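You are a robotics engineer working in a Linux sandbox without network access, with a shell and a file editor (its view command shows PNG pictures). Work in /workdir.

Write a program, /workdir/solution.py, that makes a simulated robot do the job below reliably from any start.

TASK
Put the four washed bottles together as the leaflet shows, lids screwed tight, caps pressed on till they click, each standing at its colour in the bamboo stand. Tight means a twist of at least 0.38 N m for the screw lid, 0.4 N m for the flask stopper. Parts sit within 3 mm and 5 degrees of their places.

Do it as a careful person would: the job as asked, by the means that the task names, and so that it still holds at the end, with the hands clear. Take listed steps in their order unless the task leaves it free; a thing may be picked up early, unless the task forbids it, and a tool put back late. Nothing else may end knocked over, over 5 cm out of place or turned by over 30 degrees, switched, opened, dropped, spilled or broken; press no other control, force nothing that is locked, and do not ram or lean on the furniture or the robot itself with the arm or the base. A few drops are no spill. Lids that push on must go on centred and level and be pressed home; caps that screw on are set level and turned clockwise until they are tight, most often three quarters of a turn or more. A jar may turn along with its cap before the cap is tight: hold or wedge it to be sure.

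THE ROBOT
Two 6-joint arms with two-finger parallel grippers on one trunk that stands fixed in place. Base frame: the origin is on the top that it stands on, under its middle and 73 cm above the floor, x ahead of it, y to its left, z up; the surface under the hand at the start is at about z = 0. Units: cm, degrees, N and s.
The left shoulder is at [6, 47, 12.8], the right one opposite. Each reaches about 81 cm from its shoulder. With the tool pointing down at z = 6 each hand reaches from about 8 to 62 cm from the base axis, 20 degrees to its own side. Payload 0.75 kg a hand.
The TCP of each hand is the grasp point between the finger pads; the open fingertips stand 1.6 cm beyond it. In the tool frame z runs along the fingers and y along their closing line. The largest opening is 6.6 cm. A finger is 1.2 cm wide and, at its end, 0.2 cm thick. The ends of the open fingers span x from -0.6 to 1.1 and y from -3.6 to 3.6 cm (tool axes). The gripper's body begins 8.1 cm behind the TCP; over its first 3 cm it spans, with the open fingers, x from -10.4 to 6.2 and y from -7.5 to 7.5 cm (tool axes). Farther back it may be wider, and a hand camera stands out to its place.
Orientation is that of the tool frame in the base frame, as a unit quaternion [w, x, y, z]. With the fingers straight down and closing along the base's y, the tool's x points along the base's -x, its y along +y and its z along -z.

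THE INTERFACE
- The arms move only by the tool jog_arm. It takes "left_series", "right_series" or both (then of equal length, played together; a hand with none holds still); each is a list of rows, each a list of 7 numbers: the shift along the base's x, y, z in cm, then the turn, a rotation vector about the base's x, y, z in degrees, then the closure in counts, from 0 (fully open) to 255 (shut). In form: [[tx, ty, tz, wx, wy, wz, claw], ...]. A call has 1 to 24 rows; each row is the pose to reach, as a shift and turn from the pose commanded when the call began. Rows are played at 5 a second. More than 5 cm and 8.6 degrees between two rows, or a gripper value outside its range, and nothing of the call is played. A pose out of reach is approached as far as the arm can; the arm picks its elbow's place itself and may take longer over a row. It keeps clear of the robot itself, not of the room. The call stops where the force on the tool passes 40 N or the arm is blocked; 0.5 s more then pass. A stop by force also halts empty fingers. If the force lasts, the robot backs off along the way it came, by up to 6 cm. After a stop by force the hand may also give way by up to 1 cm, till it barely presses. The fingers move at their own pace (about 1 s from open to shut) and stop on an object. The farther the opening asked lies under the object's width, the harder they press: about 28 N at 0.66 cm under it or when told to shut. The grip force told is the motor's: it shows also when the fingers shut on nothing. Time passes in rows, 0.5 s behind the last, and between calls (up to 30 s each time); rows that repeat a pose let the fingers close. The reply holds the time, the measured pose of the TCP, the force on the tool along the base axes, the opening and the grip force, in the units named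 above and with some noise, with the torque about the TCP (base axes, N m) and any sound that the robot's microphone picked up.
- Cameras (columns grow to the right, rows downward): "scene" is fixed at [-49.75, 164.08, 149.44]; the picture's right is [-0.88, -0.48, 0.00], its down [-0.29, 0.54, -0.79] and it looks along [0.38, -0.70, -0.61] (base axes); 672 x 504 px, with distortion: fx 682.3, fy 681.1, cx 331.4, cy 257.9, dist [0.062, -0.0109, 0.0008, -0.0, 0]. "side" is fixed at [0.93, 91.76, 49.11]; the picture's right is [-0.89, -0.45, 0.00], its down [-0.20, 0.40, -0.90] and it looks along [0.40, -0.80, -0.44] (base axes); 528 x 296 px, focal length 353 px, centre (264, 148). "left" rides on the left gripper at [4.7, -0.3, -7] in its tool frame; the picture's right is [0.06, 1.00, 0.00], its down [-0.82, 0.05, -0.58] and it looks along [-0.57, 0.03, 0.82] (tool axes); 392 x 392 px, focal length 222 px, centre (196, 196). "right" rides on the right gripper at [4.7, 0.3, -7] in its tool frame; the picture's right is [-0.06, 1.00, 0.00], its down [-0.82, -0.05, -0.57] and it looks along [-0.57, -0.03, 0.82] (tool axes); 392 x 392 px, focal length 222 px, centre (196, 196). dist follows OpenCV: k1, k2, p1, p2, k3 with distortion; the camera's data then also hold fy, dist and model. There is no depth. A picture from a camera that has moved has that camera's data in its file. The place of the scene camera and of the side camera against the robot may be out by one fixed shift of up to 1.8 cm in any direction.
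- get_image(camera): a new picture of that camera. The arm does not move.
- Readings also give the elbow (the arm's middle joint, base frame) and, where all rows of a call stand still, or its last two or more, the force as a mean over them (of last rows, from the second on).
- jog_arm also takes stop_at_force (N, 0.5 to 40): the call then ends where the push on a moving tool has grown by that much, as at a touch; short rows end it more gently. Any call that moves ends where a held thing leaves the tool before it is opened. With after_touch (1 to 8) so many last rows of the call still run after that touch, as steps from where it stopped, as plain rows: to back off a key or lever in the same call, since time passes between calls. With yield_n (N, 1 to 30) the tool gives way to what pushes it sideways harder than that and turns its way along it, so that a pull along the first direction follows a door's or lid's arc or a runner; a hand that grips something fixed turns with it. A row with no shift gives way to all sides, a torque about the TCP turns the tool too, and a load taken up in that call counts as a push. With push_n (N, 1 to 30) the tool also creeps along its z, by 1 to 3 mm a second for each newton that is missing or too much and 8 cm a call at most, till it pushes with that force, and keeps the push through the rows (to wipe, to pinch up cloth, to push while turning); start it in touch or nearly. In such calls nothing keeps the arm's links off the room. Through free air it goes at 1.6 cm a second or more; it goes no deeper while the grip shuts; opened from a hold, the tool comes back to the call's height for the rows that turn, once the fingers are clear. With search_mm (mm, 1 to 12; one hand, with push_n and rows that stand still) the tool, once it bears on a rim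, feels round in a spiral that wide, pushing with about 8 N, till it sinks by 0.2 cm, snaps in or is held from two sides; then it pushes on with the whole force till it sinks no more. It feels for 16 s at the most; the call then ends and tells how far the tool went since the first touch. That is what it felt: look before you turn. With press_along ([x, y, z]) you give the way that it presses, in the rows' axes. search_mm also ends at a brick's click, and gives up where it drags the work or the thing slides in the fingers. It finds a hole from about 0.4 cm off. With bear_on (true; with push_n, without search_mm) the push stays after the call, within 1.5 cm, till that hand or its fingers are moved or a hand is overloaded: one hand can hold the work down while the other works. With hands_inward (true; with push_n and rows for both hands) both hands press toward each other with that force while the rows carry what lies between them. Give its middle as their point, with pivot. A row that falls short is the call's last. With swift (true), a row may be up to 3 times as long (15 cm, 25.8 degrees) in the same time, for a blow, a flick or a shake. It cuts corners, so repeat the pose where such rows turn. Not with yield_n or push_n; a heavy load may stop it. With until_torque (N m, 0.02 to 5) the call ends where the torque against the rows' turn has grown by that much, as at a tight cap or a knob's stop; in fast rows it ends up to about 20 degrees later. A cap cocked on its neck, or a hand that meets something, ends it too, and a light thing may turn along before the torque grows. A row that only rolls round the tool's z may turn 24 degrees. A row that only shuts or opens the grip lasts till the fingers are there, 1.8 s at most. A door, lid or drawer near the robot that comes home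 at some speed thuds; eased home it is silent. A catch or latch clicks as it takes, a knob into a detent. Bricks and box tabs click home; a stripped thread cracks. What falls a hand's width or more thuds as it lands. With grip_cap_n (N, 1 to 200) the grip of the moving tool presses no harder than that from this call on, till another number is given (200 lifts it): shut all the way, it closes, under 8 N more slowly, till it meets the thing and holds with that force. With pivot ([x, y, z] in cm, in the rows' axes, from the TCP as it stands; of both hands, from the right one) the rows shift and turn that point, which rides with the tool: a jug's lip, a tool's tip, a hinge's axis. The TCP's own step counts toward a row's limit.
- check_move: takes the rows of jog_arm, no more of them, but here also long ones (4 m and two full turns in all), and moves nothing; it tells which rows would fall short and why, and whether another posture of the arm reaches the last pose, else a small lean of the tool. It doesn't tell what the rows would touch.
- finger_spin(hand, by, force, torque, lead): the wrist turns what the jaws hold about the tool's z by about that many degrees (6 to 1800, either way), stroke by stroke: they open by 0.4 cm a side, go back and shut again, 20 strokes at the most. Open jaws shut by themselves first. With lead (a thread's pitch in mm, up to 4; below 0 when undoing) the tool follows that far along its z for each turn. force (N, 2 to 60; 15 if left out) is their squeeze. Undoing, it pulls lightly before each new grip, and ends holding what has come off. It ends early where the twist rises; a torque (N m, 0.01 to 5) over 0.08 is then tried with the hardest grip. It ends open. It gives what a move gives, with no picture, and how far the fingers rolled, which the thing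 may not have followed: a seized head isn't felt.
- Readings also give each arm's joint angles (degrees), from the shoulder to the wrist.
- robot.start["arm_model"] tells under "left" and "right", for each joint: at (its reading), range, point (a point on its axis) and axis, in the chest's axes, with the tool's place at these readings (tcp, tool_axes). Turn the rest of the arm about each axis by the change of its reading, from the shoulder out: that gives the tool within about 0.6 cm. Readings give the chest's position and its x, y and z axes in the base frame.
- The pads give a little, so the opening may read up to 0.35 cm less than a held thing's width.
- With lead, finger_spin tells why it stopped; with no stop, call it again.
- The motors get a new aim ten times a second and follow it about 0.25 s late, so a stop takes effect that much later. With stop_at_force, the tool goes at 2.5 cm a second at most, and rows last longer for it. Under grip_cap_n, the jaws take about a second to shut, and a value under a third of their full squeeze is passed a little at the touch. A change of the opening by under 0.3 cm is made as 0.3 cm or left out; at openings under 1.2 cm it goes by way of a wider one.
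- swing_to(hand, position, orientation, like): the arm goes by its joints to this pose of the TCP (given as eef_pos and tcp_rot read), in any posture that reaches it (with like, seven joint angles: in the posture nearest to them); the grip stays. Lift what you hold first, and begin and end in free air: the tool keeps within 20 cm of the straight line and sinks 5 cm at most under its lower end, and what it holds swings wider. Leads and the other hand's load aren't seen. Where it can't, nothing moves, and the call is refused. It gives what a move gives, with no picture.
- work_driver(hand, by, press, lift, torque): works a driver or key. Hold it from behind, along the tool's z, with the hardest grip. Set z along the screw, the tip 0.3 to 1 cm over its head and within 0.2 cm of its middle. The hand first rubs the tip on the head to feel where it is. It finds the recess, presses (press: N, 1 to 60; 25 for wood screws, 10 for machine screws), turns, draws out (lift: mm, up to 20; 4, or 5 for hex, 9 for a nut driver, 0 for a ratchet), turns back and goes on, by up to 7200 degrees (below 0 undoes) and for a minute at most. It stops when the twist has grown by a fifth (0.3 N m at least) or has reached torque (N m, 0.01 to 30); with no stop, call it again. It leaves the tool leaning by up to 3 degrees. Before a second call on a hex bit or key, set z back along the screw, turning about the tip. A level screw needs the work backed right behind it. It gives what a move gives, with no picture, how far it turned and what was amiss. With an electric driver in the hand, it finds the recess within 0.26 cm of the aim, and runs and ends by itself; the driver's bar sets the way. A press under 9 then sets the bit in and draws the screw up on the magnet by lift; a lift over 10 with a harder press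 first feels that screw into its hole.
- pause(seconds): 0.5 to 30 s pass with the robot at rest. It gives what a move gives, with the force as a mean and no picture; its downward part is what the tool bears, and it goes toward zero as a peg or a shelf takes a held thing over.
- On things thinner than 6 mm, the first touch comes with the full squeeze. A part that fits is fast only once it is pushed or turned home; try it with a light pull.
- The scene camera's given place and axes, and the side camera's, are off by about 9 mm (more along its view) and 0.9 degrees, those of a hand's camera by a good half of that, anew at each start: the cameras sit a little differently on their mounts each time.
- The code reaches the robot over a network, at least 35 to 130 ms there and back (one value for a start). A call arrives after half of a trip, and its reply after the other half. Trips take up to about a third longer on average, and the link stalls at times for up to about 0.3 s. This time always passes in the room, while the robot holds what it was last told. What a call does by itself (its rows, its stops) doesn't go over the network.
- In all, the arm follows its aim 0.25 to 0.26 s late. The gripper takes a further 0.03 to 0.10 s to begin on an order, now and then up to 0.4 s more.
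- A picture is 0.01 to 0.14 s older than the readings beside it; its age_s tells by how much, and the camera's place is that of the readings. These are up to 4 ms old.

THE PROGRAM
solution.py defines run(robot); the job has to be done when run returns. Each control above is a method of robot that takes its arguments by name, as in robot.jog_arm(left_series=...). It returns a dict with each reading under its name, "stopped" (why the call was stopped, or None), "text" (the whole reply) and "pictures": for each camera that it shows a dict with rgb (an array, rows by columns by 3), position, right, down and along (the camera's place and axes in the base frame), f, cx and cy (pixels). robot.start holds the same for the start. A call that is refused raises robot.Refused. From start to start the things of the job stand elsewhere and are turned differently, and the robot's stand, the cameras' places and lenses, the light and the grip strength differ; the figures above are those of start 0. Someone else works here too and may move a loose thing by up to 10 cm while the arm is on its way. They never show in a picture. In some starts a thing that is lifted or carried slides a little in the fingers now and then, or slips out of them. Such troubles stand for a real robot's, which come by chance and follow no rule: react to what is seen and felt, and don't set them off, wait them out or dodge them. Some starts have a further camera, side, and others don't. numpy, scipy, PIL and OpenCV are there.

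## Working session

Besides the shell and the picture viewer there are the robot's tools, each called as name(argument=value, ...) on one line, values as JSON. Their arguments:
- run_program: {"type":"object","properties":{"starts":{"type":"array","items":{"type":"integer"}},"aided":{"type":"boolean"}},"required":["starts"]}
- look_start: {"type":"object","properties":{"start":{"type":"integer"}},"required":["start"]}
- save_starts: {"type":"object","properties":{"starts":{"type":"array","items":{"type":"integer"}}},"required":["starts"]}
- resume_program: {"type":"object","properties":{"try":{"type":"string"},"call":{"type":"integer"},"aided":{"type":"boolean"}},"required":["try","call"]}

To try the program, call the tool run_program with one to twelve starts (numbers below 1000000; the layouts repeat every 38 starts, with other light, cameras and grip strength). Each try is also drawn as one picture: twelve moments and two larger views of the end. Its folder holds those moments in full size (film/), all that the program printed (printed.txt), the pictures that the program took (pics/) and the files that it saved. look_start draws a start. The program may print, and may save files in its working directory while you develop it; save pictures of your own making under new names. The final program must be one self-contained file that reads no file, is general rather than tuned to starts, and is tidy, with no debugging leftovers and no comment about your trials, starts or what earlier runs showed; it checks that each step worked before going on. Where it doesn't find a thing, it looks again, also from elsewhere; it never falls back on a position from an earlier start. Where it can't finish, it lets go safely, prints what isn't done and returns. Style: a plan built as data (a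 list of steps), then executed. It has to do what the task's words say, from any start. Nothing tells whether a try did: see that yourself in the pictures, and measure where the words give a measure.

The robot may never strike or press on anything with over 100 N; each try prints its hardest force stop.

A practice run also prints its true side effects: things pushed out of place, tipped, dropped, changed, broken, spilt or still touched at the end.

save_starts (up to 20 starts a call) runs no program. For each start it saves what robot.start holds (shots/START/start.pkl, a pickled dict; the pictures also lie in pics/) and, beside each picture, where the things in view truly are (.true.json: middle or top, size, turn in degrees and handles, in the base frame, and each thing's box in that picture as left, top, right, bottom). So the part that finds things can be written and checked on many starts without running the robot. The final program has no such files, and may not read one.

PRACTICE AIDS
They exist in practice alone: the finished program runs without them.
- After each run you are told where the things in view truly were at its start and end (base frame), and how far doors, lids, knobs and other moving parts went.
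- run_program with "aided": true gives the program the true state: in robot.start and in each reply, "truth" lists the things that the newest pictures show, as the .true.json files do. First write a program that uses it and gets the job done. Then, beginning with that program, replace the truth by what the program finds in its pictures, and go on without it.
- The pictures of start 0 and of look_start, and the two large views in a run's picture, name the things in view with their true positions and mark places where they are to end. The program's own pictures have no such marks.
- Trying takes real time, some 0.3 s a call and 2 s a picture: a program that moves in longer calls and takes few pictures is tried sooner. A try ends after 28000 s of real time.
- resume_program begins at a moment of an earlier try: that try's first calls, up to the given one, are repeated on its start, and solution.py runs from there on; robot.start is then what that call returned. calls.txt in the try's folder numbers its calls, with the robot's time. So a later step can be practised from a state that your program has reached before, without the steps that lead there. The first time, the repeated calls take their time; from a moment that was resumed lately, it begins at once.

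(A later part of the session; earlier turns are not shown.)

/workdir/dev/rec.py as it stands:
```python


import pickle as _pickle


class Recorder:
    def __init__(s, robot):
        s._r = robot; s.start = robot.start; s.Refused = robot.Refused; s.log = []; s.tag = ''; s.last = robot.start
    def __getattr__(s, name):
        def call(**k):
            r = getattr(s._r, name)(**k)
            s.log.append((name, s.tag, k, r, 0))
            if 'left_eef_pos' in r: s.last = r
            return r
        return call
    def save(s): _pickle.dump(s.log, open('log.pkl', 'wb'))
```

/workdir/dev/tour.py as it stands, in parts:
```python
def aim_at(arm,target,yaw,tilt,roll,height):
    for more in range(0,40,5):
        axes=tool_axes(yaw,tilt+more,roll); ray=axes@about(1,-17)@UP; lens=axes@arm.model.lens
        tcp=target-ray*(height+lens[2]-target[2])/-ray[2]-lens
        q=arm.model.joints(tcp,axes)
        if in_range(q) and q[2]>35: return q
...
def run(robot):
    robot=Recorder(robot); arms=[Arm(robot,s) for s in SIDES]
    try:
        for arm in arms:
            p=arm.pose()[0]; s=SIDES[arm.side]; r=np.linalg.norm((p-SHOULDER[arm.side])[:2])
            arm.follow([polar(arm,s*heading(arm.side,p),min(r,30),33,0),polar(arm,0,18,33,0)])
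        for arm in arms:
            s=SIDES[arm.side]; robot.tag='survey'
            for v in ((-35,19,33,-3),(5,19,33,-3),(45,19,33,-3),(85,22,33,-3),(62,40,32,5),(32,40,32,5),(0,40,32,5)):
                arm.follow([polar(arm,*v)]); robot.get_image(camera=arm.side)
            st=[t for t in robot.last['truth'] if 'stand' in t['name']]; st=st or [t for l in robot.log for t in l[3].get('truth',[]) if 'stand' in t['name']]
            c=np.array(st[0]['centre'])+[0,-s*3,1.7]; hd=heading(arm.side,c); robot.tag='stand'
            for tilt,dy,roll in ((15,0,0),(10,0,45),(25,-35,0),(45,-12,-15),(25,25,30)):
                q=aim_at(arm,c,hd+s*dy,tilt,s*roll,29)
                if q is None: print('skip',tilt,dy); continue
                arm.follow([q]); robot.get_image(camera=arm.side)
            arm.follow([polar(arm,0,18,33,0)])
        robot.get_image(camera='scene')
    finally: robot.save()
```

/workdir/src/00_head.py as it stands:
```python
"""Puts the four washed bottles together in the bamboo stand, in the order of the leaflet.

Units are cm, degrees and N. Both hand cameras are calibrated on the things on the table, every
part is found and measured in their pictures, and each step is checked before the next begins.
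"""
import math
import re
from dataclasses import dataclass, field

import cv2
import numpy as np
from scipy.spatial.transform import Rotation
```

View /workdir/view/a.png

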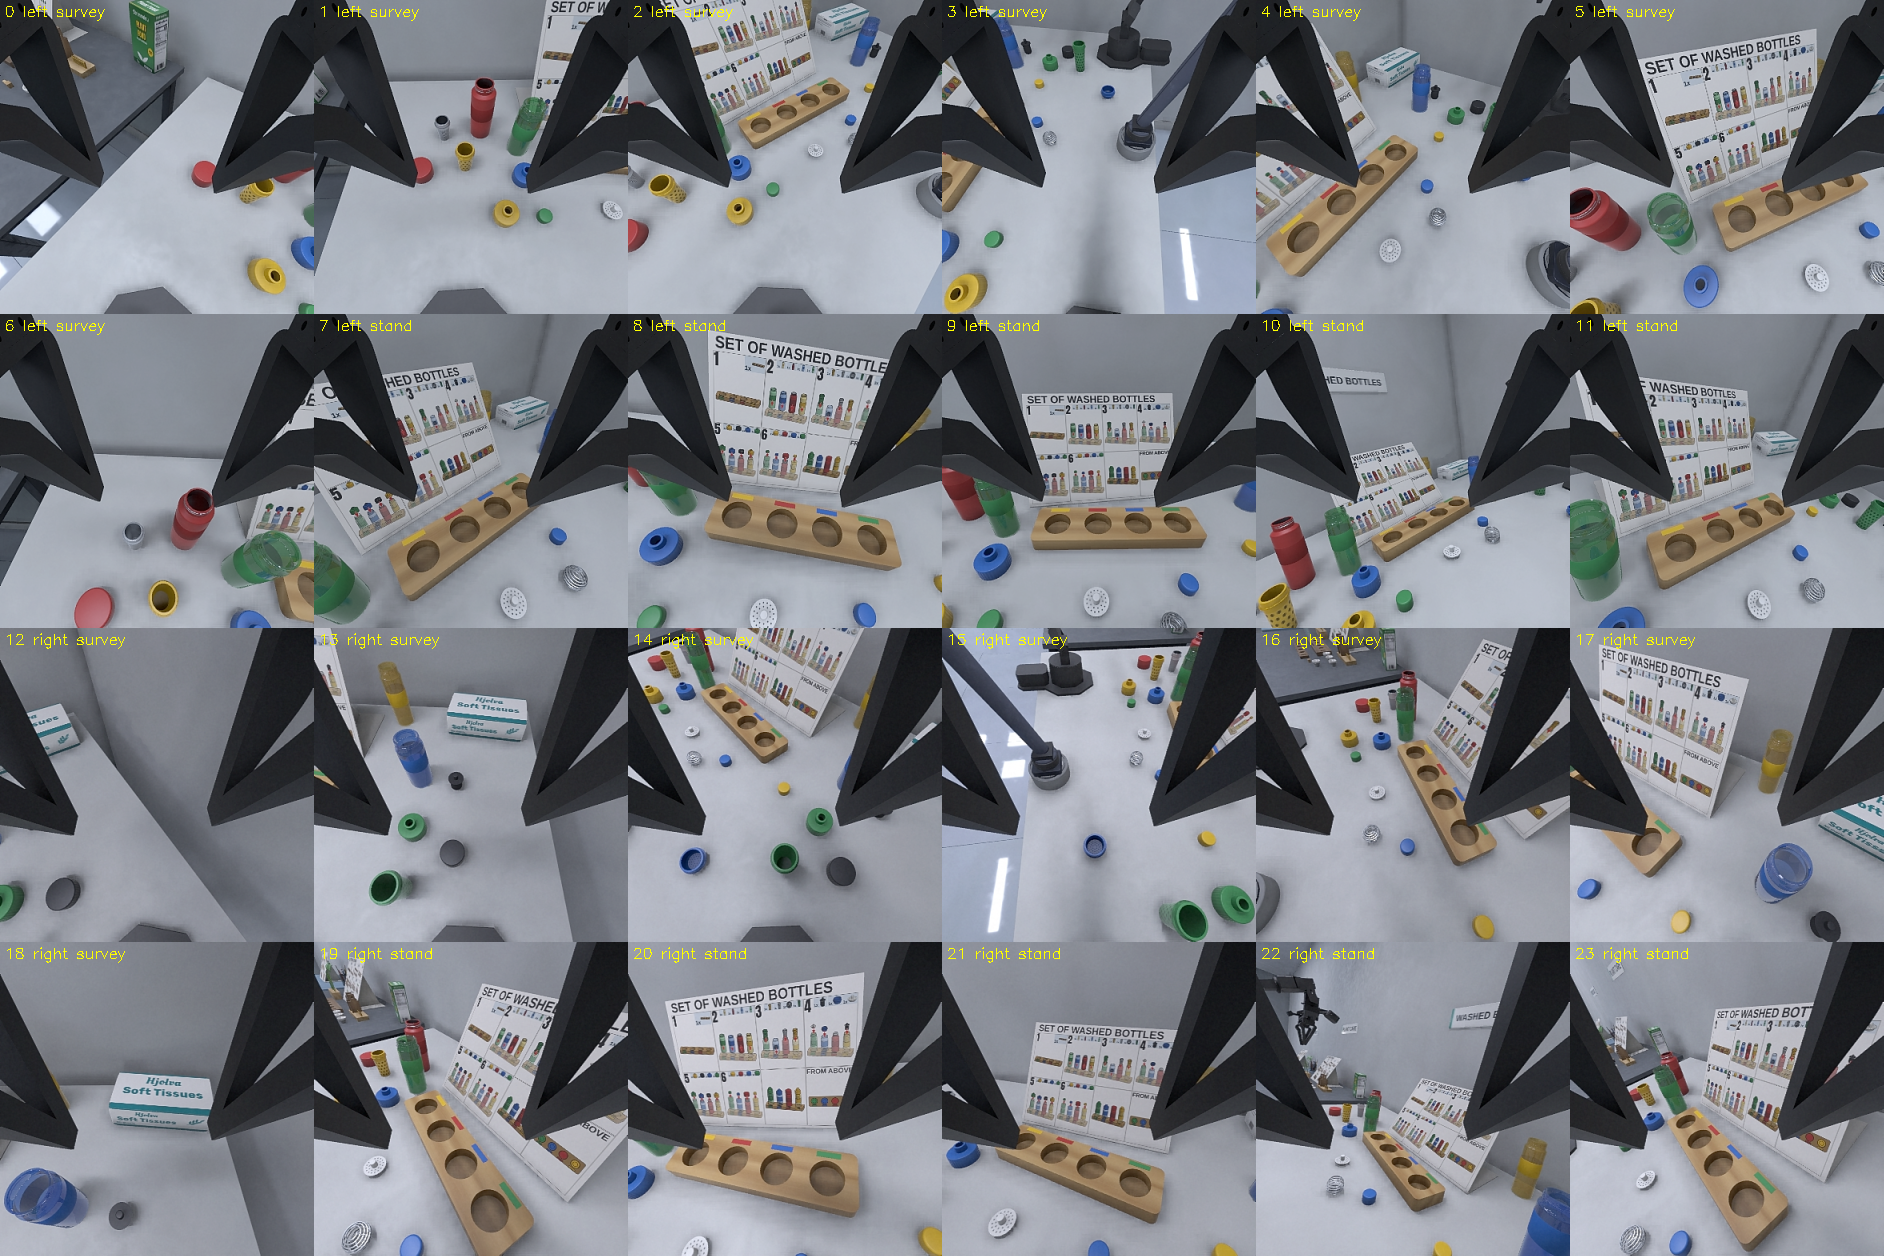

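```bash
cd /workdir; sed -i 's/((-35,19,33,-3),(5,19,33,-3),(45,19,33,-3),(85,22,33,-3)/((-14,19,33,-3),(18,19,33,-3),(50,19,33,-3),(85,22,33,-3)/; s/about(1,-17)/about(1,-13)/; s/(45,-12,-15)/(38,-12,-15)/' dev/tour.py; cat src/00_head.py src/10_kin.py src/40_arm.py dev/rec.py dev/tour.py > solution.py
```

```text
(no output)
```

run_program(starts=[1,3,4,5,6,7,8,9,10,11,12,13], aided=true)

```text
start 1: the program ran to its end; ended at 72 s after 53 calls; force stops 0; side effects: none; picture: runs/016_start1/film.png
truly, at the start (base frame, cm): bamboo bottle stand middle [39.6, 17.2, 1.7], turned -91.0 degrees; infuser bottle middle [40.5, 44.5, 8.0], turned 59.0 degrees; fruit basket middle [21.4, -32.3, 4.9], turned 63.0 degrees; pip sieve middle [28.8, 18.2, 1.3], turned -147.0 degrees; mixer bottle middle [41.8, -21.2, 7.5], turned -119.0 degrees; wire mixing ball middle [27.3, 30.9, 1.8], turned -50.0 degrees; strainer middle [10.4, -8.8, 1.3], turned 143.0 degrees; tea flask middle [56.1, 43.2, 8.3], turned -11.0 degrees; tea basket middle [20.6, 18.9, 3.6], turned 139.0 degrees; filter bottle middle [58.1, -13.5, 8.5], turned 45.0 degrees; filter holder middle [31.3, 41.0, 4.1], turned 179.0 degrees; carbon filter middle [30.0, -5.7, 2.6], turned -32.0 degrees; screw lid middle [29.9, -13.9, 2.3], turned -102.0 degrees; spout cap middle [13.0, 35.7, 1.0], turned -50.0 degrees; screw lid middle [31.0, 50.6, 2.2], turned -60.0 degrees; spout cap middle [29.2, 6.4, 1.0], turned -18.0 degrees
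truly, at the end (base frame, cm): bamboo bottle stand middle [39.6, 17.2, 1.7], turned -91.0 degrees; infuser bottle middle [40.5, 44.5, 8.0], turned 59.0 degrees; fruit basket middle [21.4, -32.3, 4.9], turned 63.0 degrees; pip sieve middle [28.8, 18.2, 1.3], turned -147.0 degrees; mixer bottle middle [41.8, -21.2, 7.5], turned -119.0 degrees; wire mixing ball middle [27.3, 30.9, 1.8], turned -50.0 degrees; strainer middle [10.4, -8.8, 1.3], turned 143.0 degrees; tea flask middle [56.1, 43.2, 8.3], turned -11.0 degrees; tea basket middle [20.6, 18.9, 3.6], turned 139.0 degrees; filter bottle middle [58.1, -13.5, 8.5], turned 45.0 degrees; filter holder middle [31.3, 41.0, 4.1], turned 179.0 degrees; carbon filter middle [30.0, -5.7, 2.6], turned -32.0 degrees; screw lid middle [29.9, -13.9, 2.3], turned -102.0 degrees; spout cap middle [13.0, 35.7, 1.0], turned -50.0 degrees; screw lid middle [31.0, 50.6, 2.2], turned -60.0 degrees; spout cap middle [29.2, 6.4, 1.0], turned -18.0 degrees

start 3: the program ran to its end; ended at 68 s after 53 calls; force stops 0; side effects: none; picture: runs/016_start3/film.png
truly, at the start (base frame, cm): bamboo bottle stand middle [36.9, 5.4, 1.7], turned 86.0 degrees; infuser bottle middle [52.0, 33.8, 8.0], turned 2.0 degrees; fruit basket middle [24.9, 8.4, 4.9], turned -18.0 degrees; pip sieve middle [7.6, 24.6, 1.3], turned -79.0 degrees; mixer bottle middle [50.1, -35.8, 7.5], turned 65.0 degrees; wire mixing ball middle [17.7, 13.9, 1.8], turned -157.0 degrees; strainer middle [34.4, -31.3, 1.3], turned -88.0 degrees; tea flask middle [22.4, 60.2, 8.3], turned -37.0 degrees; tea basket middle [28.5, 39.9, 3.6], turned 18.0 degrees; filter bottle middle [44.8, -19.7, 8.5], turned -96.0 degrees; filter holder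 middle [61.8, 41.2, 4.1], turned 105.0 degrees; carbon filter middle [36.9, -21.7, 2.6], turned -49.0 degrees; screw lid middle [15.7, -9.6, 2.3], turned -108.0 degrees; spout cap middle [19.7, 24.7, 1.0], turned -73.0 degrees; screw lid middle [41.0, 33.7, 2.2], turned -150.0 degrees; spout cap middle [27.3, 1.3, 1.0], turned 116.0 degrees
truly, at the end (base frame, cm): bamboo bottle stand middle [36.9, 5.4, 1.7], turned 86.0 degrees; infuser bottle middle [52.0, 33.8, 8.0], turned 2.0 degrees; fruit basket middle [24.9, 8.4, 4.9], turned -18.0 degrees; pip sieve middle [7.6, 24.6, 1.3], turned -79.0 degrees; mixer bottle middle [50.1, -35.8, 7.5], turned 65.0 degrees; wire mixing ball middle [17.7, 13.9, 1.8], turned -157.0 degrees; strainer middle [34.4, -31.3, 1.3], turned -88.0 degrees; tea flask middle [22.4, 60.2, 8.3], turned -37.0 degrees; tea basket middle [28.5, 39.9, 3.6], turned 18.0 degrees; filter bottle middle [44.8, -19.7, 8.5], turned -96.0 degrees; filter holder middle [61.8, 41.2, 4.1], turned 105.0 degrees; carbon filter middle [36.9, -21.7, 2.6], turned -49.0 degrees; screw lid middle [15.7, -9.6, 2.3], turned -108.0 degrees; spout cap middle [19.7, 24.7, 1.0], turned -73.0 degrees; screw lid middle [41.0, 33.7, 2.2], turned -150.0 degrees; spout cap middle [27.3, 1.3, 1.0], turned 116.0 degrees

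start 4: the program ran to its end; ended at 67 s after 53 calls; force stops 0; side effects: none; picture: runs/016_start4/film.png
truly, at the start (base frame, cm): bamboo bottle stand middle [38.5, 2.8, 1.7], turned -91.0 degrees; infuser bottle middle [39.3, 38.3, 8.0], turned -176.0 degrees; fruit basket middle [39.7, -47.7, 4.9], turned 3.0 degrees; pip sieve middle [23.0, 1.7, 1.3], turned 57.0 degrees; mixer bottle middle [51.4, -37.9, 7.5], turned -154.0 degrees; wire mixing ball middle [45.8, 25.4, 1.8], turned -23.0 degrees; strainer middle [11.2, -10.5, 1.3], turned -9.0 degrees; tea flask middle [19.0, 26.1, 8.3], turned 72.0 degrees; tea basket middle [58.0, 38.8, 3.6], turned -149.0 degrees; filter bottle middle [40.2, -23.8, 8.5], turned 133.0 degrees; filter holder middle [49.0, 15.2, 4.1], turned 114.0 degrees; carbon filter middle [40.0, -33.6, 2.6], turned 180.0 degrees; screw lid middle [30.6, -27.0, 2.3], turned -105.0 degrees; spout cap middle [32.1, 32.8, 1.0], turned -108.0 degrees; screw lid middle [20.3, 35.2, 2.2], turned -120.0 degrees; spout cap middle [25.1, -6.2, 1.0], turned -70.0 degrees
truly, at the end (base frame, cm): bamboo bottle stand middle [38.5, 2.8, 1.7], turned -91.0 degrees; infuser bottle middle [39.3, 38.3, 8.0], turned -176.0 degrees; fruit basket middle [39.7, -47.7, 4.9], turned 3.0 degrees; pip sieve middle [23.0, 1.7, 1.3], turned 57.0 degrees; mixer bottle middle [51.4, -37.9, 7.5], turned -154.0 degrees; wire mixing ball middle [45.8, 25.4, 1.8], turned -23.0 degrees; strainer middle [11.2, -10.5, 1.3], turned -9.0 degrees; tea flask middle [19.0, 26.1, 8.3], turned 72.0 degrees; tea basket middle [58.0, 38.8, 3.6], turned -149.0 degrees; filter bottle middle [40.2, -23.8, 8.5], turned 133.0 degrees; filter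 holder middle [49.0, 15.2, 4.1], turned 114.0 degrees; carbon filter middle [40.0, -33.6, 2.6], turned 180.0 degrees; screw lid middle [30.6, -27.0, 2.3], turned -105.0 degrees; spout cap middle [32.1, 32.8, 1.0], turned -108.0 degrees; screw lid middle [20.3, 35.2, 2.2], turned -120.0 degrees; spout cap middle [25.1, -6.2, 1.0], turned -70.0 degrees

start 5: the program ran to its end; ended at 65 s after 53 calls; force stops 0; side effects: none; picture: runs/016_start5/film.png
truly, at the start (base frame, cm): bamboo bottle stand middle [35.0, 4.2, 1.7], turned -94.0 degrees; infuser bottle middle [48.3, 30.8, 8.0], turned -109.0 degrees; fruit basket middle [36.2, -41.4, 4.9], turned 174.0 degrees; pip sieve middle [22.8, 8.5, 1.3], turned 51.0 degrees; mixer bottle middle [53.7, -37.5, 7.5], turned 148.0 degrees; wire mixing ball middle [47.7, 20.1, 1.8], turned -133.0 degrees; strainer middle [33.0, -34.2, 1.3], turned 8.0 degrees; tea flask middle [39.5, 40.0, 8.3], turned 124.0 degrees; tea basket middle [52.3, 41.3, 3.6], turned -90.0 degrees; filter bottle middle [61.1, -23.6, 8.5], turned -170.0 degrees; filter holder middle [10.9, 22.4, 4.1], turned -167.0 degrees; carbon filter middle [34.7, -22.5, 2.6], turned -53.0 degrees; screw lid middle [43.0, -29.5, 2.3], turned -116.0 degrees; spout cap middle [13.9, 12.8, 1.0], turned -30.0 degrees; screw lid middle [27.6, 35.7, 2.2], turned -18.0 degrees; spout cap middle [13.8, 0.9, 1.0], turned 64.0 degrees
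truly, at the end (base frame, cm): bamboo bottle stand middle [35.0, 4.2, 1.7], turned -94.0 degrees; infuser bottle middle [48.3, 30.8, 8.0], turned -109.0 degrees; fruit basket middle [36.2, -41.4, 4.9], turned 174.0 degrees; pip sieve middle [22.8, 8.5, 1.3], turned 51.0 degrees; mixer bottle middle [53.7, -37.5, 7.5], turned 148.0 degrees; wire mixing ball middle [47.7, 20.1, 1.8], turned -133.0 degrees; strainer middle [33.0, -34.2, 1.3], turned 8.0 degrees; tea flask middle [39.5, 40.0, 8.3], turned 124.0 degrees; tea basket middle [52.3, 41.3, 3.6], turned -90.0 degrees; filter bottle middle [61.1, -23.6, 8.5], turned -170.0 degrees; filter holder middle [10.9, 22.4, 4.1], turned -167.0 degrees; carbon filter middle [34.7, -22.5, 2.6], turned -53.0 degrees; screw lid middle [43.0, -29.5, 2.3], turned -116.0 degrees; spout cap middle [13.9, 12.8, 1.0], turned -30.0 degrees; screw lid middle [27.6, 35.7, 2.2], turned -18.0 degrees; spout cap middle [13.8, 0.9, 1.0], turned 64.0 degrees

start 6: the program ran to its end; ended at 67 s after 53 calls; force stops 0; side effects: none; picture: runs/016_start6/film.png
truly, at the start (base frame, cm): bamboo bottle stand middle [42.8, 15.3, 1.7], turned -95.0 degrees; infuser bottle middle [49.9, 44.3, 8.0], turned -77.0 degrees; fruit basket middle [16.9, -18.8, 4.9], turned 23.0 degrees; pip sieve middle [25.3, 8.4, 1.3], turned 97.0 degrees; mixer bottle middle [41.7, -26.4, 7.5], turned 93.0 degrees; wire mixing ball middle [15.6, 19.3, 1.8], turned 131.0 degrees; strainer middle [57.7, -21.1, 1.3], turned -77.0 degrees; tea flask middle [45.4, 55.4, 8.3], turned -145.0 degrees; tea basket middle [66.0, 41.4, 3.6], turned -163.0 degrees; filter bottle middle [49.2, -14.3, 8.5], turned -30.0 degrees; filter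 holder middle [33.2, 45.8, 4.1], turned -51.0 degrees; carbon filter middle [31.9, -26.6, 2.6], turned -6.0 degrees; screw lid middle [33.5, -18.7, 2.3], turned -14.0 degrees; spout cap middle [23.9, 22.2, 1.0], turned -97.0 degrees; screw lid middle [22.8, 40.1, 2.2], turned -130.0 degrees; spout cap middle [28.0, -1.5, 1.0], turned -108.0 degrees
truly, at the end (base frame, cm): bamboo bottle stand middle [42.8, 15.3, 1.7], turned -95.0 degrees; infuser bottle middle [49.9, 44.3, 8.0], turned -77.0 degrees; fruit basket middle [16.9, -18.8, 4.9], turned 23.0 degrees; pip sieve middle [25.3, 8.4, 1.3], turned 97.0 degrees; mixer bottle middle [41.7, -26.4, 7.5], turned 93.0 degrees; wire mixing ball middle [15.6, 19.3, 1.8], turned 131.0 degrees; strainer middle [57.7, -21.1, 1.3], turned -77.0 degrees; tea flask middle [45.4, 55.4, 8.3], turned -145.0 degrees; tea basket middle [66.0, 41.4, 3.6], turned -163.0 degrees; filter bottle middle [49.2, -14.3, 8.5], turned -30.0 degrees; filter holder middle [33.2, 45.8, 4.1], turned -51.0 degrees; carbon filter middle [31.9, -26.6, 2.6], turned -6.0 degrees; screw lid middle [33.5, -18.7, 2.3], turned -14.0 degrees; spout cap middle [23.9, 22.2, 1.0], turned -97.0 degrees; screw lid middle [22.8, 40.1, 2.2], turned -130.0 degrees; spout cap middle [28.0, -1.5, 1.0], turned -108.0 degrees

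start 7: the program ran to its end; ended at 64 s after 53 calls; force stops 0; side effects: none; picture: runs/016_start7/film.png
truly, at the start (base frame, cm): bamboo bottle stand middle [37.3, -16.5, 1.7], turned -96.0 degrees; infuser bottle middle [49.0, 18.2, 8.0], turned 151.0 degrees; fruit basket middle [24.3, -53.6, 4.9], turned -67.0 degrees; pip sieve middle [23.0, 7.3, 1.3], turned -91.0 degrees; mixer bottle middle [44.2, -48.9, 7.5], turned -31.0 degrees; wire mixing ball middle [24.5, -9.1, 1.8], turned -33.0 degrees; strainer middle [13.9, -29.4, 1.3], turned 177.0 degrees; tea flask middle [58.2, 15.4, 8.3], turned 21.0 degrees; tea basket middle [12.9, 23.2, 3.6], turned 56.0 degrees; filter bottle middle [53.9, -44.5, 8.5], turned -97.0 degrees; filter holder middle [66.4, 19.8, 4.1], turned 109.0 degrees; carbon filter middle [40.6, -62.1, 2.6], turned -96.0 degrees; screw lid middle [34.4, -46.0, 2.3], turned -109.0 degrees; spout cap middle [35.2, 12.3, 1.0], turned -116.0 degrees; screw lid middle [32.6, 20.2, 2.2], turned -21.0 degrees; spout cap middle [24.4, -29.2, 1.0], turned 8.0 degrees
truly, at the end (base frame, cm): bamboo bottle stand middle [37.3, -16.5, 1.7], turned -96.0 degrees; infuser bottle middle [49.0, 18.2, 8.0], turned 151.0 degrees; fruit basket middle [24.3, -53.6, 4.9], turned -67.0 degrees; pip sieve middle [23.0, 7.3, 1.3], turned -91.0 degrees; mixer bottle middle [44.2, -48.9, 7.5], turned -31.0 degrees; wire mixing ball middle [24.5, -9.1, 1.8], turned -33.0 degrees; strainer middle [13.9, -29.4, 1.3], turned 177.0 degrees; tea flask middle [58.2, 15.4, 8.3], turned 21.0 degrees; tea basket middle [12.9, 23.2, 3.6], turned 56.0 degrees; filter bottle middle [53.9, -44.5, 8.5], turned -97.0 degrees; filter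 holder middle [66.4, 19.8, 4.1], turned 109.0 degrees; carbon filter middle [40.6, -62.1, 2.6], turned -96.0 degrees; screw lid middle [34.4, -46.0, 2.3], turned -109.0 degrees; spout cap middle [35.2, 12.3, 1.0], turned -116.0 degrees; screw lid middle [32.6, 20.2, 2.2], turned -21.0 degrees; spout cap middle [24.4, -29.2, 1.0], turned 8.0 degrees

start 8: the program ran to its end; ended at 69 s after 53 calls; force stops 0; side effects: none; picture: runs/016_start8/film.png
truly, at the start (base frame, cm): bamboo bottle stand middle [42.3, 15.6, 1.7], turned -97.0 degrees; infuser bottle middle [46.6, 39.3, 8.0], turned -11.0 degrees; fruit basket middle [19.0, -9.8, 4.9], turned -173.0 degrees; pip sieve middle [37.5, 39.3, 1.3], turned 79.0 degrees; mixer bottle middle [44.9, -22.7, 7.5], turned 84.0 degrees; wire mixing ball middle [15.6, 25.7, 1.8], turned 167.0 degrees; strainer middle [41.7, -9.8, 1.3], turned 51.0 degrees; tea flask middle [49.4, 67.3, 8.3], turned 168.0 degrees; tea basket middle [41.5, 60.7, 3.6], turned 63.0 degrees; filter bottle middle [54.8, -15.4, 8.5], turned 119.0 degrees; filter holder middle [70.5, 42.8, 4.1], turned -140.0 degrees; carbon filter middle [10.6, -14.0, 2.6], turned -149.0 degrees; screw lid middle [35.9, -22.4, 2.3], turned -158.0 degrees; spout cap middle [29.6, 37.4, 1.0], turned -60.0 degrees; screw lid middle [32.4, 47.5, 2.2], turned 50.0 degrees; spout cap middle [26.7, 7.7, 1.0], turned -127.0 degrees
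truly, at the end (base frame, cm): bamboo bottle stand middle [42.3, 15.6, 1.7], turned -97.0 degrees; infuser bottle middle [46.6, 39.3, 8.0], turned -11.0 degrees; fruit basket middle [19.0, -9.8, 4.9], turned -173.0 degrees; pip sieve middle [37.5, 39.3, 1.3], turned 79.0 degrees; mixer bottle middle [44.9, -22.7, 7.5], turned 84.0 degrees; wire mixing ball middle [15.6, 25.7, 1.8], turned 167.0 degrees; strainer middle [41.7, -9.8, 1.3], turned 51.0 degrees; tea flask middle [49.4, 67.3, 8.3], turned 168.0 degrees; tea basket middle [41.5, 60.7, 3.6], turned 63.0 degrees; filter bottle middle [54.8, -15.4, 8.5], turned 119.0 degrees; filter holder middle [70.5, 42.8, 4.1], turned -140.0 degrees; carbon filter middle [10.6, -14.0, 2.6], turned -149.0 degrees; screw lid middle [35.9, -22.4, 2.3], turned -158.0 degrees; spout cap middle [29.6, 37.4, 1.0], turned -60.0 degrees; screw lid middle [32.4, 47.5, 2.2], turned 50.0 degrees; spout cap middle [26.7, 7.7, 1.0], turned -127.0 degrees

start 9: the program ran to its end; ended at 68 s after 53 calls; force stops 0; side effects: none; picture: runs/016_start9/film.png
truly, at the start (base frame, cm): bamboo bottle stand middle [41.2, 11.0, 1.7], turned -97.0 degrees; infuser bottle middle [51.5, 50.2, 8.0], turned 120.0 degrees; fruit basket middle [28.6, 6.9, 4.9], turned -118.0 degrees; pip sieve middle [18.0, 6.7, 1.3], turned -54.0 degrees; mixer bottle middle [52.8, -23.4, 7.5], turned 21.0 degrees; wire mixing ball middle [18.2, 26.5, 1.8], turned 0.0 degrees; strainer middle [36.3, -22.8, 1.3], turned -150.0 degrees; tea flask middle [67.4, 54.7, 8.3], turned 152.0 degrees; tea basket middle [24.7, 21.8, 3.6], turned -157.0 degrees; filter bottle middle [53.8, -9.1, 8.5], turned 99.0 degrees; filter holder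 middle [69.3, 43.4, 4.1], turned 74.0 degrees; carbon filter middle [51.4, -33.6, 2.6], turned -68.0 degrees; screw lid middle [43.9, -13.2, 2.3], turned 4.0 degrees; spout cap middle [31.3, 38.3, 1.0], turned -79.0 degrees; screw lid middle [42.0, 36.9, 2.2], turned -116.0 degrees; spout cap middle [36.4, -11.6, 1.0], turned -64.0 degrees
truly, at the end (base frame, cm): bamboo bottle stand middle [41.2, 11.0, 1.7], turned -97.0 degrees; infuser bottle middle [51.5, 50.2, 8.0], turned 120.0 degrees; fruit basket middle [28.6, 6.9, 4.9], turned -118.0 degrees; pip sieve middle [18.0, 6.7, 1.3], turned -54.0 degrees; mixer bottle middle [52.8, -23.4, 7.5], turned 21.0 degrees; wire mixing ball middle [18.2, 26.5, 1.8], turned 0.0 degrees; strainer middle [36.3, -22.8, 1.3], turned -150.0 degrees; tea flask middle [67.4, 54.7, 8.3], turned 152.0 degrees; tea basket middle [24.7, 21.8, 3.6], turned -157.0 degrees; filter bottle middle [53.8, -9.1, 8.5], turned 99.0 degrees; filter holder middle [69.3, 43.4, 4.1], turned 74.0 degrees; carbon filter middle [51.4, -33.6, 2.6], turned -68.0 degrees; screw lid middle [43.9, -13.2, 2.3], turned 4.0 degrees; spout cap middle [31.3, 38.3, 1.0], turned -79.0 degrees; screw lid middle [42.0, 36.9, 2.2], turned -116.0 degrees; spout cap middle [36.4, -11.6, 1.0], turned -64.0 degrees

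start 10: the program ran to its end; ended at 67 s after 53 calls; force stops 0; side effects: none; picture: runs/016_start10/film.png
truly, at the start (base frame, cm): bamboo bottle stand middle [39.5, 15.0, 1.7], turned -90.0 degrees; infuser bottle middle [47.9, 41.8, 8.0], turned -113.0 degrees; fruit basket middle [23.6, -0.9, 4.9], turned 72.0 degrees; pip sieve middle [44.6, -12.4, 1.3], turned 65.0 degrees; mixer bottle middle [64.0, -17.6, 7.5], turned -59.0 degrees; wire mixing ball middle [28.0, 29.8, 1.8], turned 21.0 degrees; strainer middle [27.8, -37.6, 1.3], turned -84.0 degrees; tea flask middle [50.4, 59.4, 8.3], turned -4.0 degrees; tea basket middle [23.5, 18.2, 3.6], turned -19.0 degrees; filter bottle middle [48.8, -4.7, 8.5], turned -99.0 degrees; filter holder middle [42.0, 59.2, 4.1], turned -29.0 degrees; carbon filter middle [51.2, -24.9, 2.6], turned 86.0 degrees; screw lid middle [31.4, -17.0, 2.3], turned -79.0 degrees; spout cap middle [14.6, 25.3, 1.0], turned -132.0 degrees; screw lid middle [40.6, 50.4, 2.2], turned -2.0 degrees; spout cap middle [30.7, 7.5, 1.0], turned 180.0 degrees
truly, at the end (base frame, cm): bamboo bottle stand middle [39.5, 15.0, 1.7], turned -90.0 degrees; infuser bottle middle [47.9, 41.8, 8.0], turned -113.0 degrees; fruit basket middle [23.6, -0.9, 4.9], turned 72.0 degrees; pip sieve middle [44.6, -12.4, 1.3], turned 65.0 degrees; mixer bottle middle [64.0, -17.6, 7.5], turned -59.0 degrees; wire mixing ball middle [28.0, 29.8, 1.8], turned 21.0 degrees; strainer middle [27.8, -37.6, 1.3], turned -84.0 degrees; tea flask middle [50.4, 59.4, 8.3], turned -4.0 degrees; tea basket middle [23.5, 18.2, 3.6], turned -19.0 degrees; filter bottle middle [48.8, -4.7, 8.5], turned -99.0 degrees; filter holder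 middle [42.0, 59.2, 4.1], turned -29.0 degrees; carbon filter middle [51.2, -24.9, 2.6], turned 86.0 degrees; screw lid middle [31.4, -17.0, 2.3], turned -79.0 degrees; spout cap middle [14.6, 25.3, 1.0], turned -132.0 degrees; screw lid middle [40.6, 50.4, 2.2], turned -2.0 degrees; spout cap middle [30.7, 7.5, 1.0], turned 180.0 degrees

start 11: the program ran to its end; ended at 67 s after 53 calls; force stops 0; side effects: none; picture: runs/016_start11/film.png
truly, at the start (base frame, cm): bamboo bottle stand middle [43.3, 11.1, 1.7], turned 80.0 degrees; infuser bottle middle [44.9, 37.9, 8.0], turned -15.0 degrees; fruit basket middle [41.9, -13.4, 4.9], turned 97.0 degrees; pip sieve middle [26.4, 7.9, 1.3], turned 58.0 degrees; mixer bottle middle [52.0, -27.7, 7.5], turned 108.0 degrees; wire mixing ball middle [29.9, 18.3, 1.8], turned 174.0 degrees; strainer middle [43.3, -30.5, 1.3], turned -35.0 degrees; tea flask middle [66.8, 50.0, 8.3], turned -132.0 degrees; tea basket middle [31.1, 39.2, 3.6], turned 142.0 degrees; filter bottle middle [56.1, -18.6, 8.5], turned 37.0 degrees; filter holder middle [55.3, 51.6, 4.1], turned -45.0 degrees; carbon filter middle [28.5, -27.4, 2.6], turned -174.0 degrees; screw lid middle [32.4, -15.8, 2.3], turned 13.0 degrees; spout cap middle [31.1, 27.4, 1.0], turned -131.0 degrees; screw lid middle [20.9, 44.4, 2.2], turned -55.0 degrees; spout cap middle [20.0, 10.3, 1.0], turned 71.0 degrees
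truly, at the end (base frame, cm): bamboo bottle stand middle [43.3, 11.1, 1.7], turned 80.0 degrees; infuser bottle middle [44.9, 37.9, 8.0], turned -15.0 degrees; fruit basket middle [41.9, -13.4, 4.9], turned 97.0 degrees; pip sieve middle [26.4, 7.9, 1.3], turned 58.0 degrees; mixer bottle middle [52.0, -27.7, 7.5], turned 108.0 degrees; wire mixing ball middle [29.9, 18.3, 1.8], turned 174.0 degrees; strainer middle [43.3, -30.5, 1.3], turned -35.0 degrees; tea flask middle [66.8, 50.0, 8.3], turned -132.0 degrees; tea basket middle [31.1, 39.2, 3.6], turned 142.0 degrees; filter bottle middle [56.1, -18.6, 8.5], turned 37.0 degrees; filter holder middle [55.3, 51.6, 4.1], turned -45.0 degrees; carbon filter middle [28.5, -27.4, 2.6], turned -174.0 degrees; screw lid middle [32.4, -15.8, 2.3], turned 13.0 degrees; spout cap middle [31.1, 27.4, 1.0], turned -131.0 degrees; screw lid middle [20.9, 44.4, 2.2], turned -55.0 degrees; spout cap middle [20.0, 10.3, 1.0], turned 71.0 degrees

start 12: the program ran to its end; ended at 68 s after 53 calls; force stops 0; side effects: none; picture: runs/016_start12/film.png
truly, at the start (base frame, cm): bamboo bottle stand middle [42.1, 3.0, 1.7], turned -98.0 degrees; infuser bottle middle [54.8, 38.4, 8.0], turned 9.0 degrees; fruit basket middle [36.8, -23.1, 4.9], turned 99.0 degrees; pip sieve middle [23.8, 5.7, 1.3], turned 73.0 degrees; mixer bottle middle [53.4, -42.6, 7.5], turned 6.0 degrees; wire mixing ball middle [30.1, 42.7, 1.8], turned 37.0 degrees; strainer middle [35.9, -36.0, 1.3], turned -93.0 degrees; tea flask middle [64.3, 39.7, 8.3], turned 56.0 degrees; tea basket middle [11.5, 32.1, 3.6], turned -66.0 degrees; filter bottle middle [50.5, -25.1, 8.5], turned 43.0 degrees; filter holder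 middle [14.2, 13.1, 4.1], turned -116.0 degrees; carbon filter middle [16.7, -36.0, 2.6], turned -98.0 degrees; screw lid middle [27.6, -23.2, 2.3], turned -68.0 degrees; spout cap middle [21.2, 14.5, 1.0], turned -116.0 degrees; screw lid middle [40.1, 43.7, 2.2], turned 150.0 degrees; spout cap middle [22.1, -3.8, 1.0], turned 95.0 degrees
truly, at the end (base frame, cm): bamboo bottle stand middle [42.1, 3.0, 1.7], turned -98.0 degrees; infuser bottle middle [54.8, 38.4, 8.0], turned 9.0 degrees; fruit basket middle [36.8, -23.1, 4.9], turned 99.0 degrees; pip sieve middle [23.8, 5.7, 1.3], turned 73.0 degrees; mixer bottle middle [53.4, -42.6, 7.5], turned 6.0 degrees; wire mixing ball middle [30.1, 42.7, 1.8], turned 37.0 degrees; strainer middle [35.9, -36.0, 1.3], turned -93.0 degrees; tea flask middle [64.3, 39.7, 8.3], turned 56.0 degrees; tea basket middle [11.5, 32.1, 3.6], turned -66.0 degrees; filter bottle middle [50.5, -25.1, 8.5], turned 43.0 degrees; filter holder middle [14.2, 13.1, 4.1], turned -116.0 degrees; carbon filter middle [16.7, -36.0, 2.6], turned -98.0 degrees; screw lid middle [27.6, -23.2, 2.3], turned -68.0 degrees; spout cap middle [21.2, 14.5, 1.0], turned -116.0 degrees; screw lid middle [40.1, 43.7, 2.2], turned 150.0 degrees; spout cap middle [22.1, -3.8, 1.0], turned 95.0 degrees

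start 13: the program ran to its end; ended at 65 s after 53 calls; force stops 0; side effects: none; picture: runs/016_start13/film.png
truly, at the start (base frame, cm): bamboo bottle stand middle [43.9, 13.6, 1.7], turned -95.0 degrees; infuser bottle middle [45.8, 39.9, 8.0], turned -158.0 degrees; fruit basket middle [45.0, -31.6, 4.9], turned 131.0 degrees; pip sieve middle [32.8, 21.0, 1.3], turned -25.0 degrees; mixer bottle middle [58.8, -22.1, 7.5], turned -7.0 degrees; wire mixing ball middle [45.5, 50.7, 1.8], turned -9.0 degrees; strainer middle [29.3, -24.0, 1.3], turned 55.0 degrees; tea flask middle [58.4, 47.3, 8.3], turned -137.0 degrees; tea basket middle [14.9, 21.5, 3.6], turned -129.0 degrees; filter bottle middle [55.6, -13.7, 8.5], turned 174.0 degrees; filter holder middle [27.3, 60.7, 4.1], turned -175.0 degrees; carbon filter middle [27.1, -33.8, 2.6], turned -5.0 degrees; screw lid middle [31.4, -11.2, 2.3], turned -123.0 degrees; spout cap middle [23.3, 31.3, 1.0], turned 23.0 degrees; screw lid middle [32.3, 42.3, 2.2], turned 31.0 degrees; spout cap middle [22.1, -2.8, 1.0], turned 141.0 degrees
truly, at the end (base frame, cm): bamboo bottle stand middle [43.9, 13.6, 1.7], turned -95.0 degrees; infuser bottle middle [45.8, 39.9, 8.0], turned -158.0 degrees; fruit basket middle [45.0, -31.6, 4.9], turned 131.0 degrees; pip sieve middle [32.8, 21.0, 1.3], turned -25.0 degrees; mixer bottle middle [58.8, -22.1, 7.5], turned -7.0 degrees; wire mixing ball middle [45.5, 50.7, 1.8], turned -9.0 degrees; strainer middle [29.3, -24.0, 1.3], turned 55.0 degrees; tea flask middle [58.4, 47.3, 8.3], turned -137.0 degrees; tea basket middle [14.9, 21.5, 3.6], turned -129.0 degrees; filter bottle middle [55.6, -13.7, 8.5], turned 174.0 degrees; filter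 holder middle [27.3, 60.7, 4.1], turned -175.0 degrees; carbon filter middle [27.1, -33.8, 2.6], turned -5.0 degrees; screw lid middle [31.4, -11.2, 2.3], turned -123.0 degrees; spout cap middle [23.3, 31.3, 1.0], turned 23.0 degrees; screw lid middle [32.3, 42.3, 2.2], turned 31.0 degrees; spout cap middle [22.1, -2.8, 1.0], turned 141.0 degrees
```

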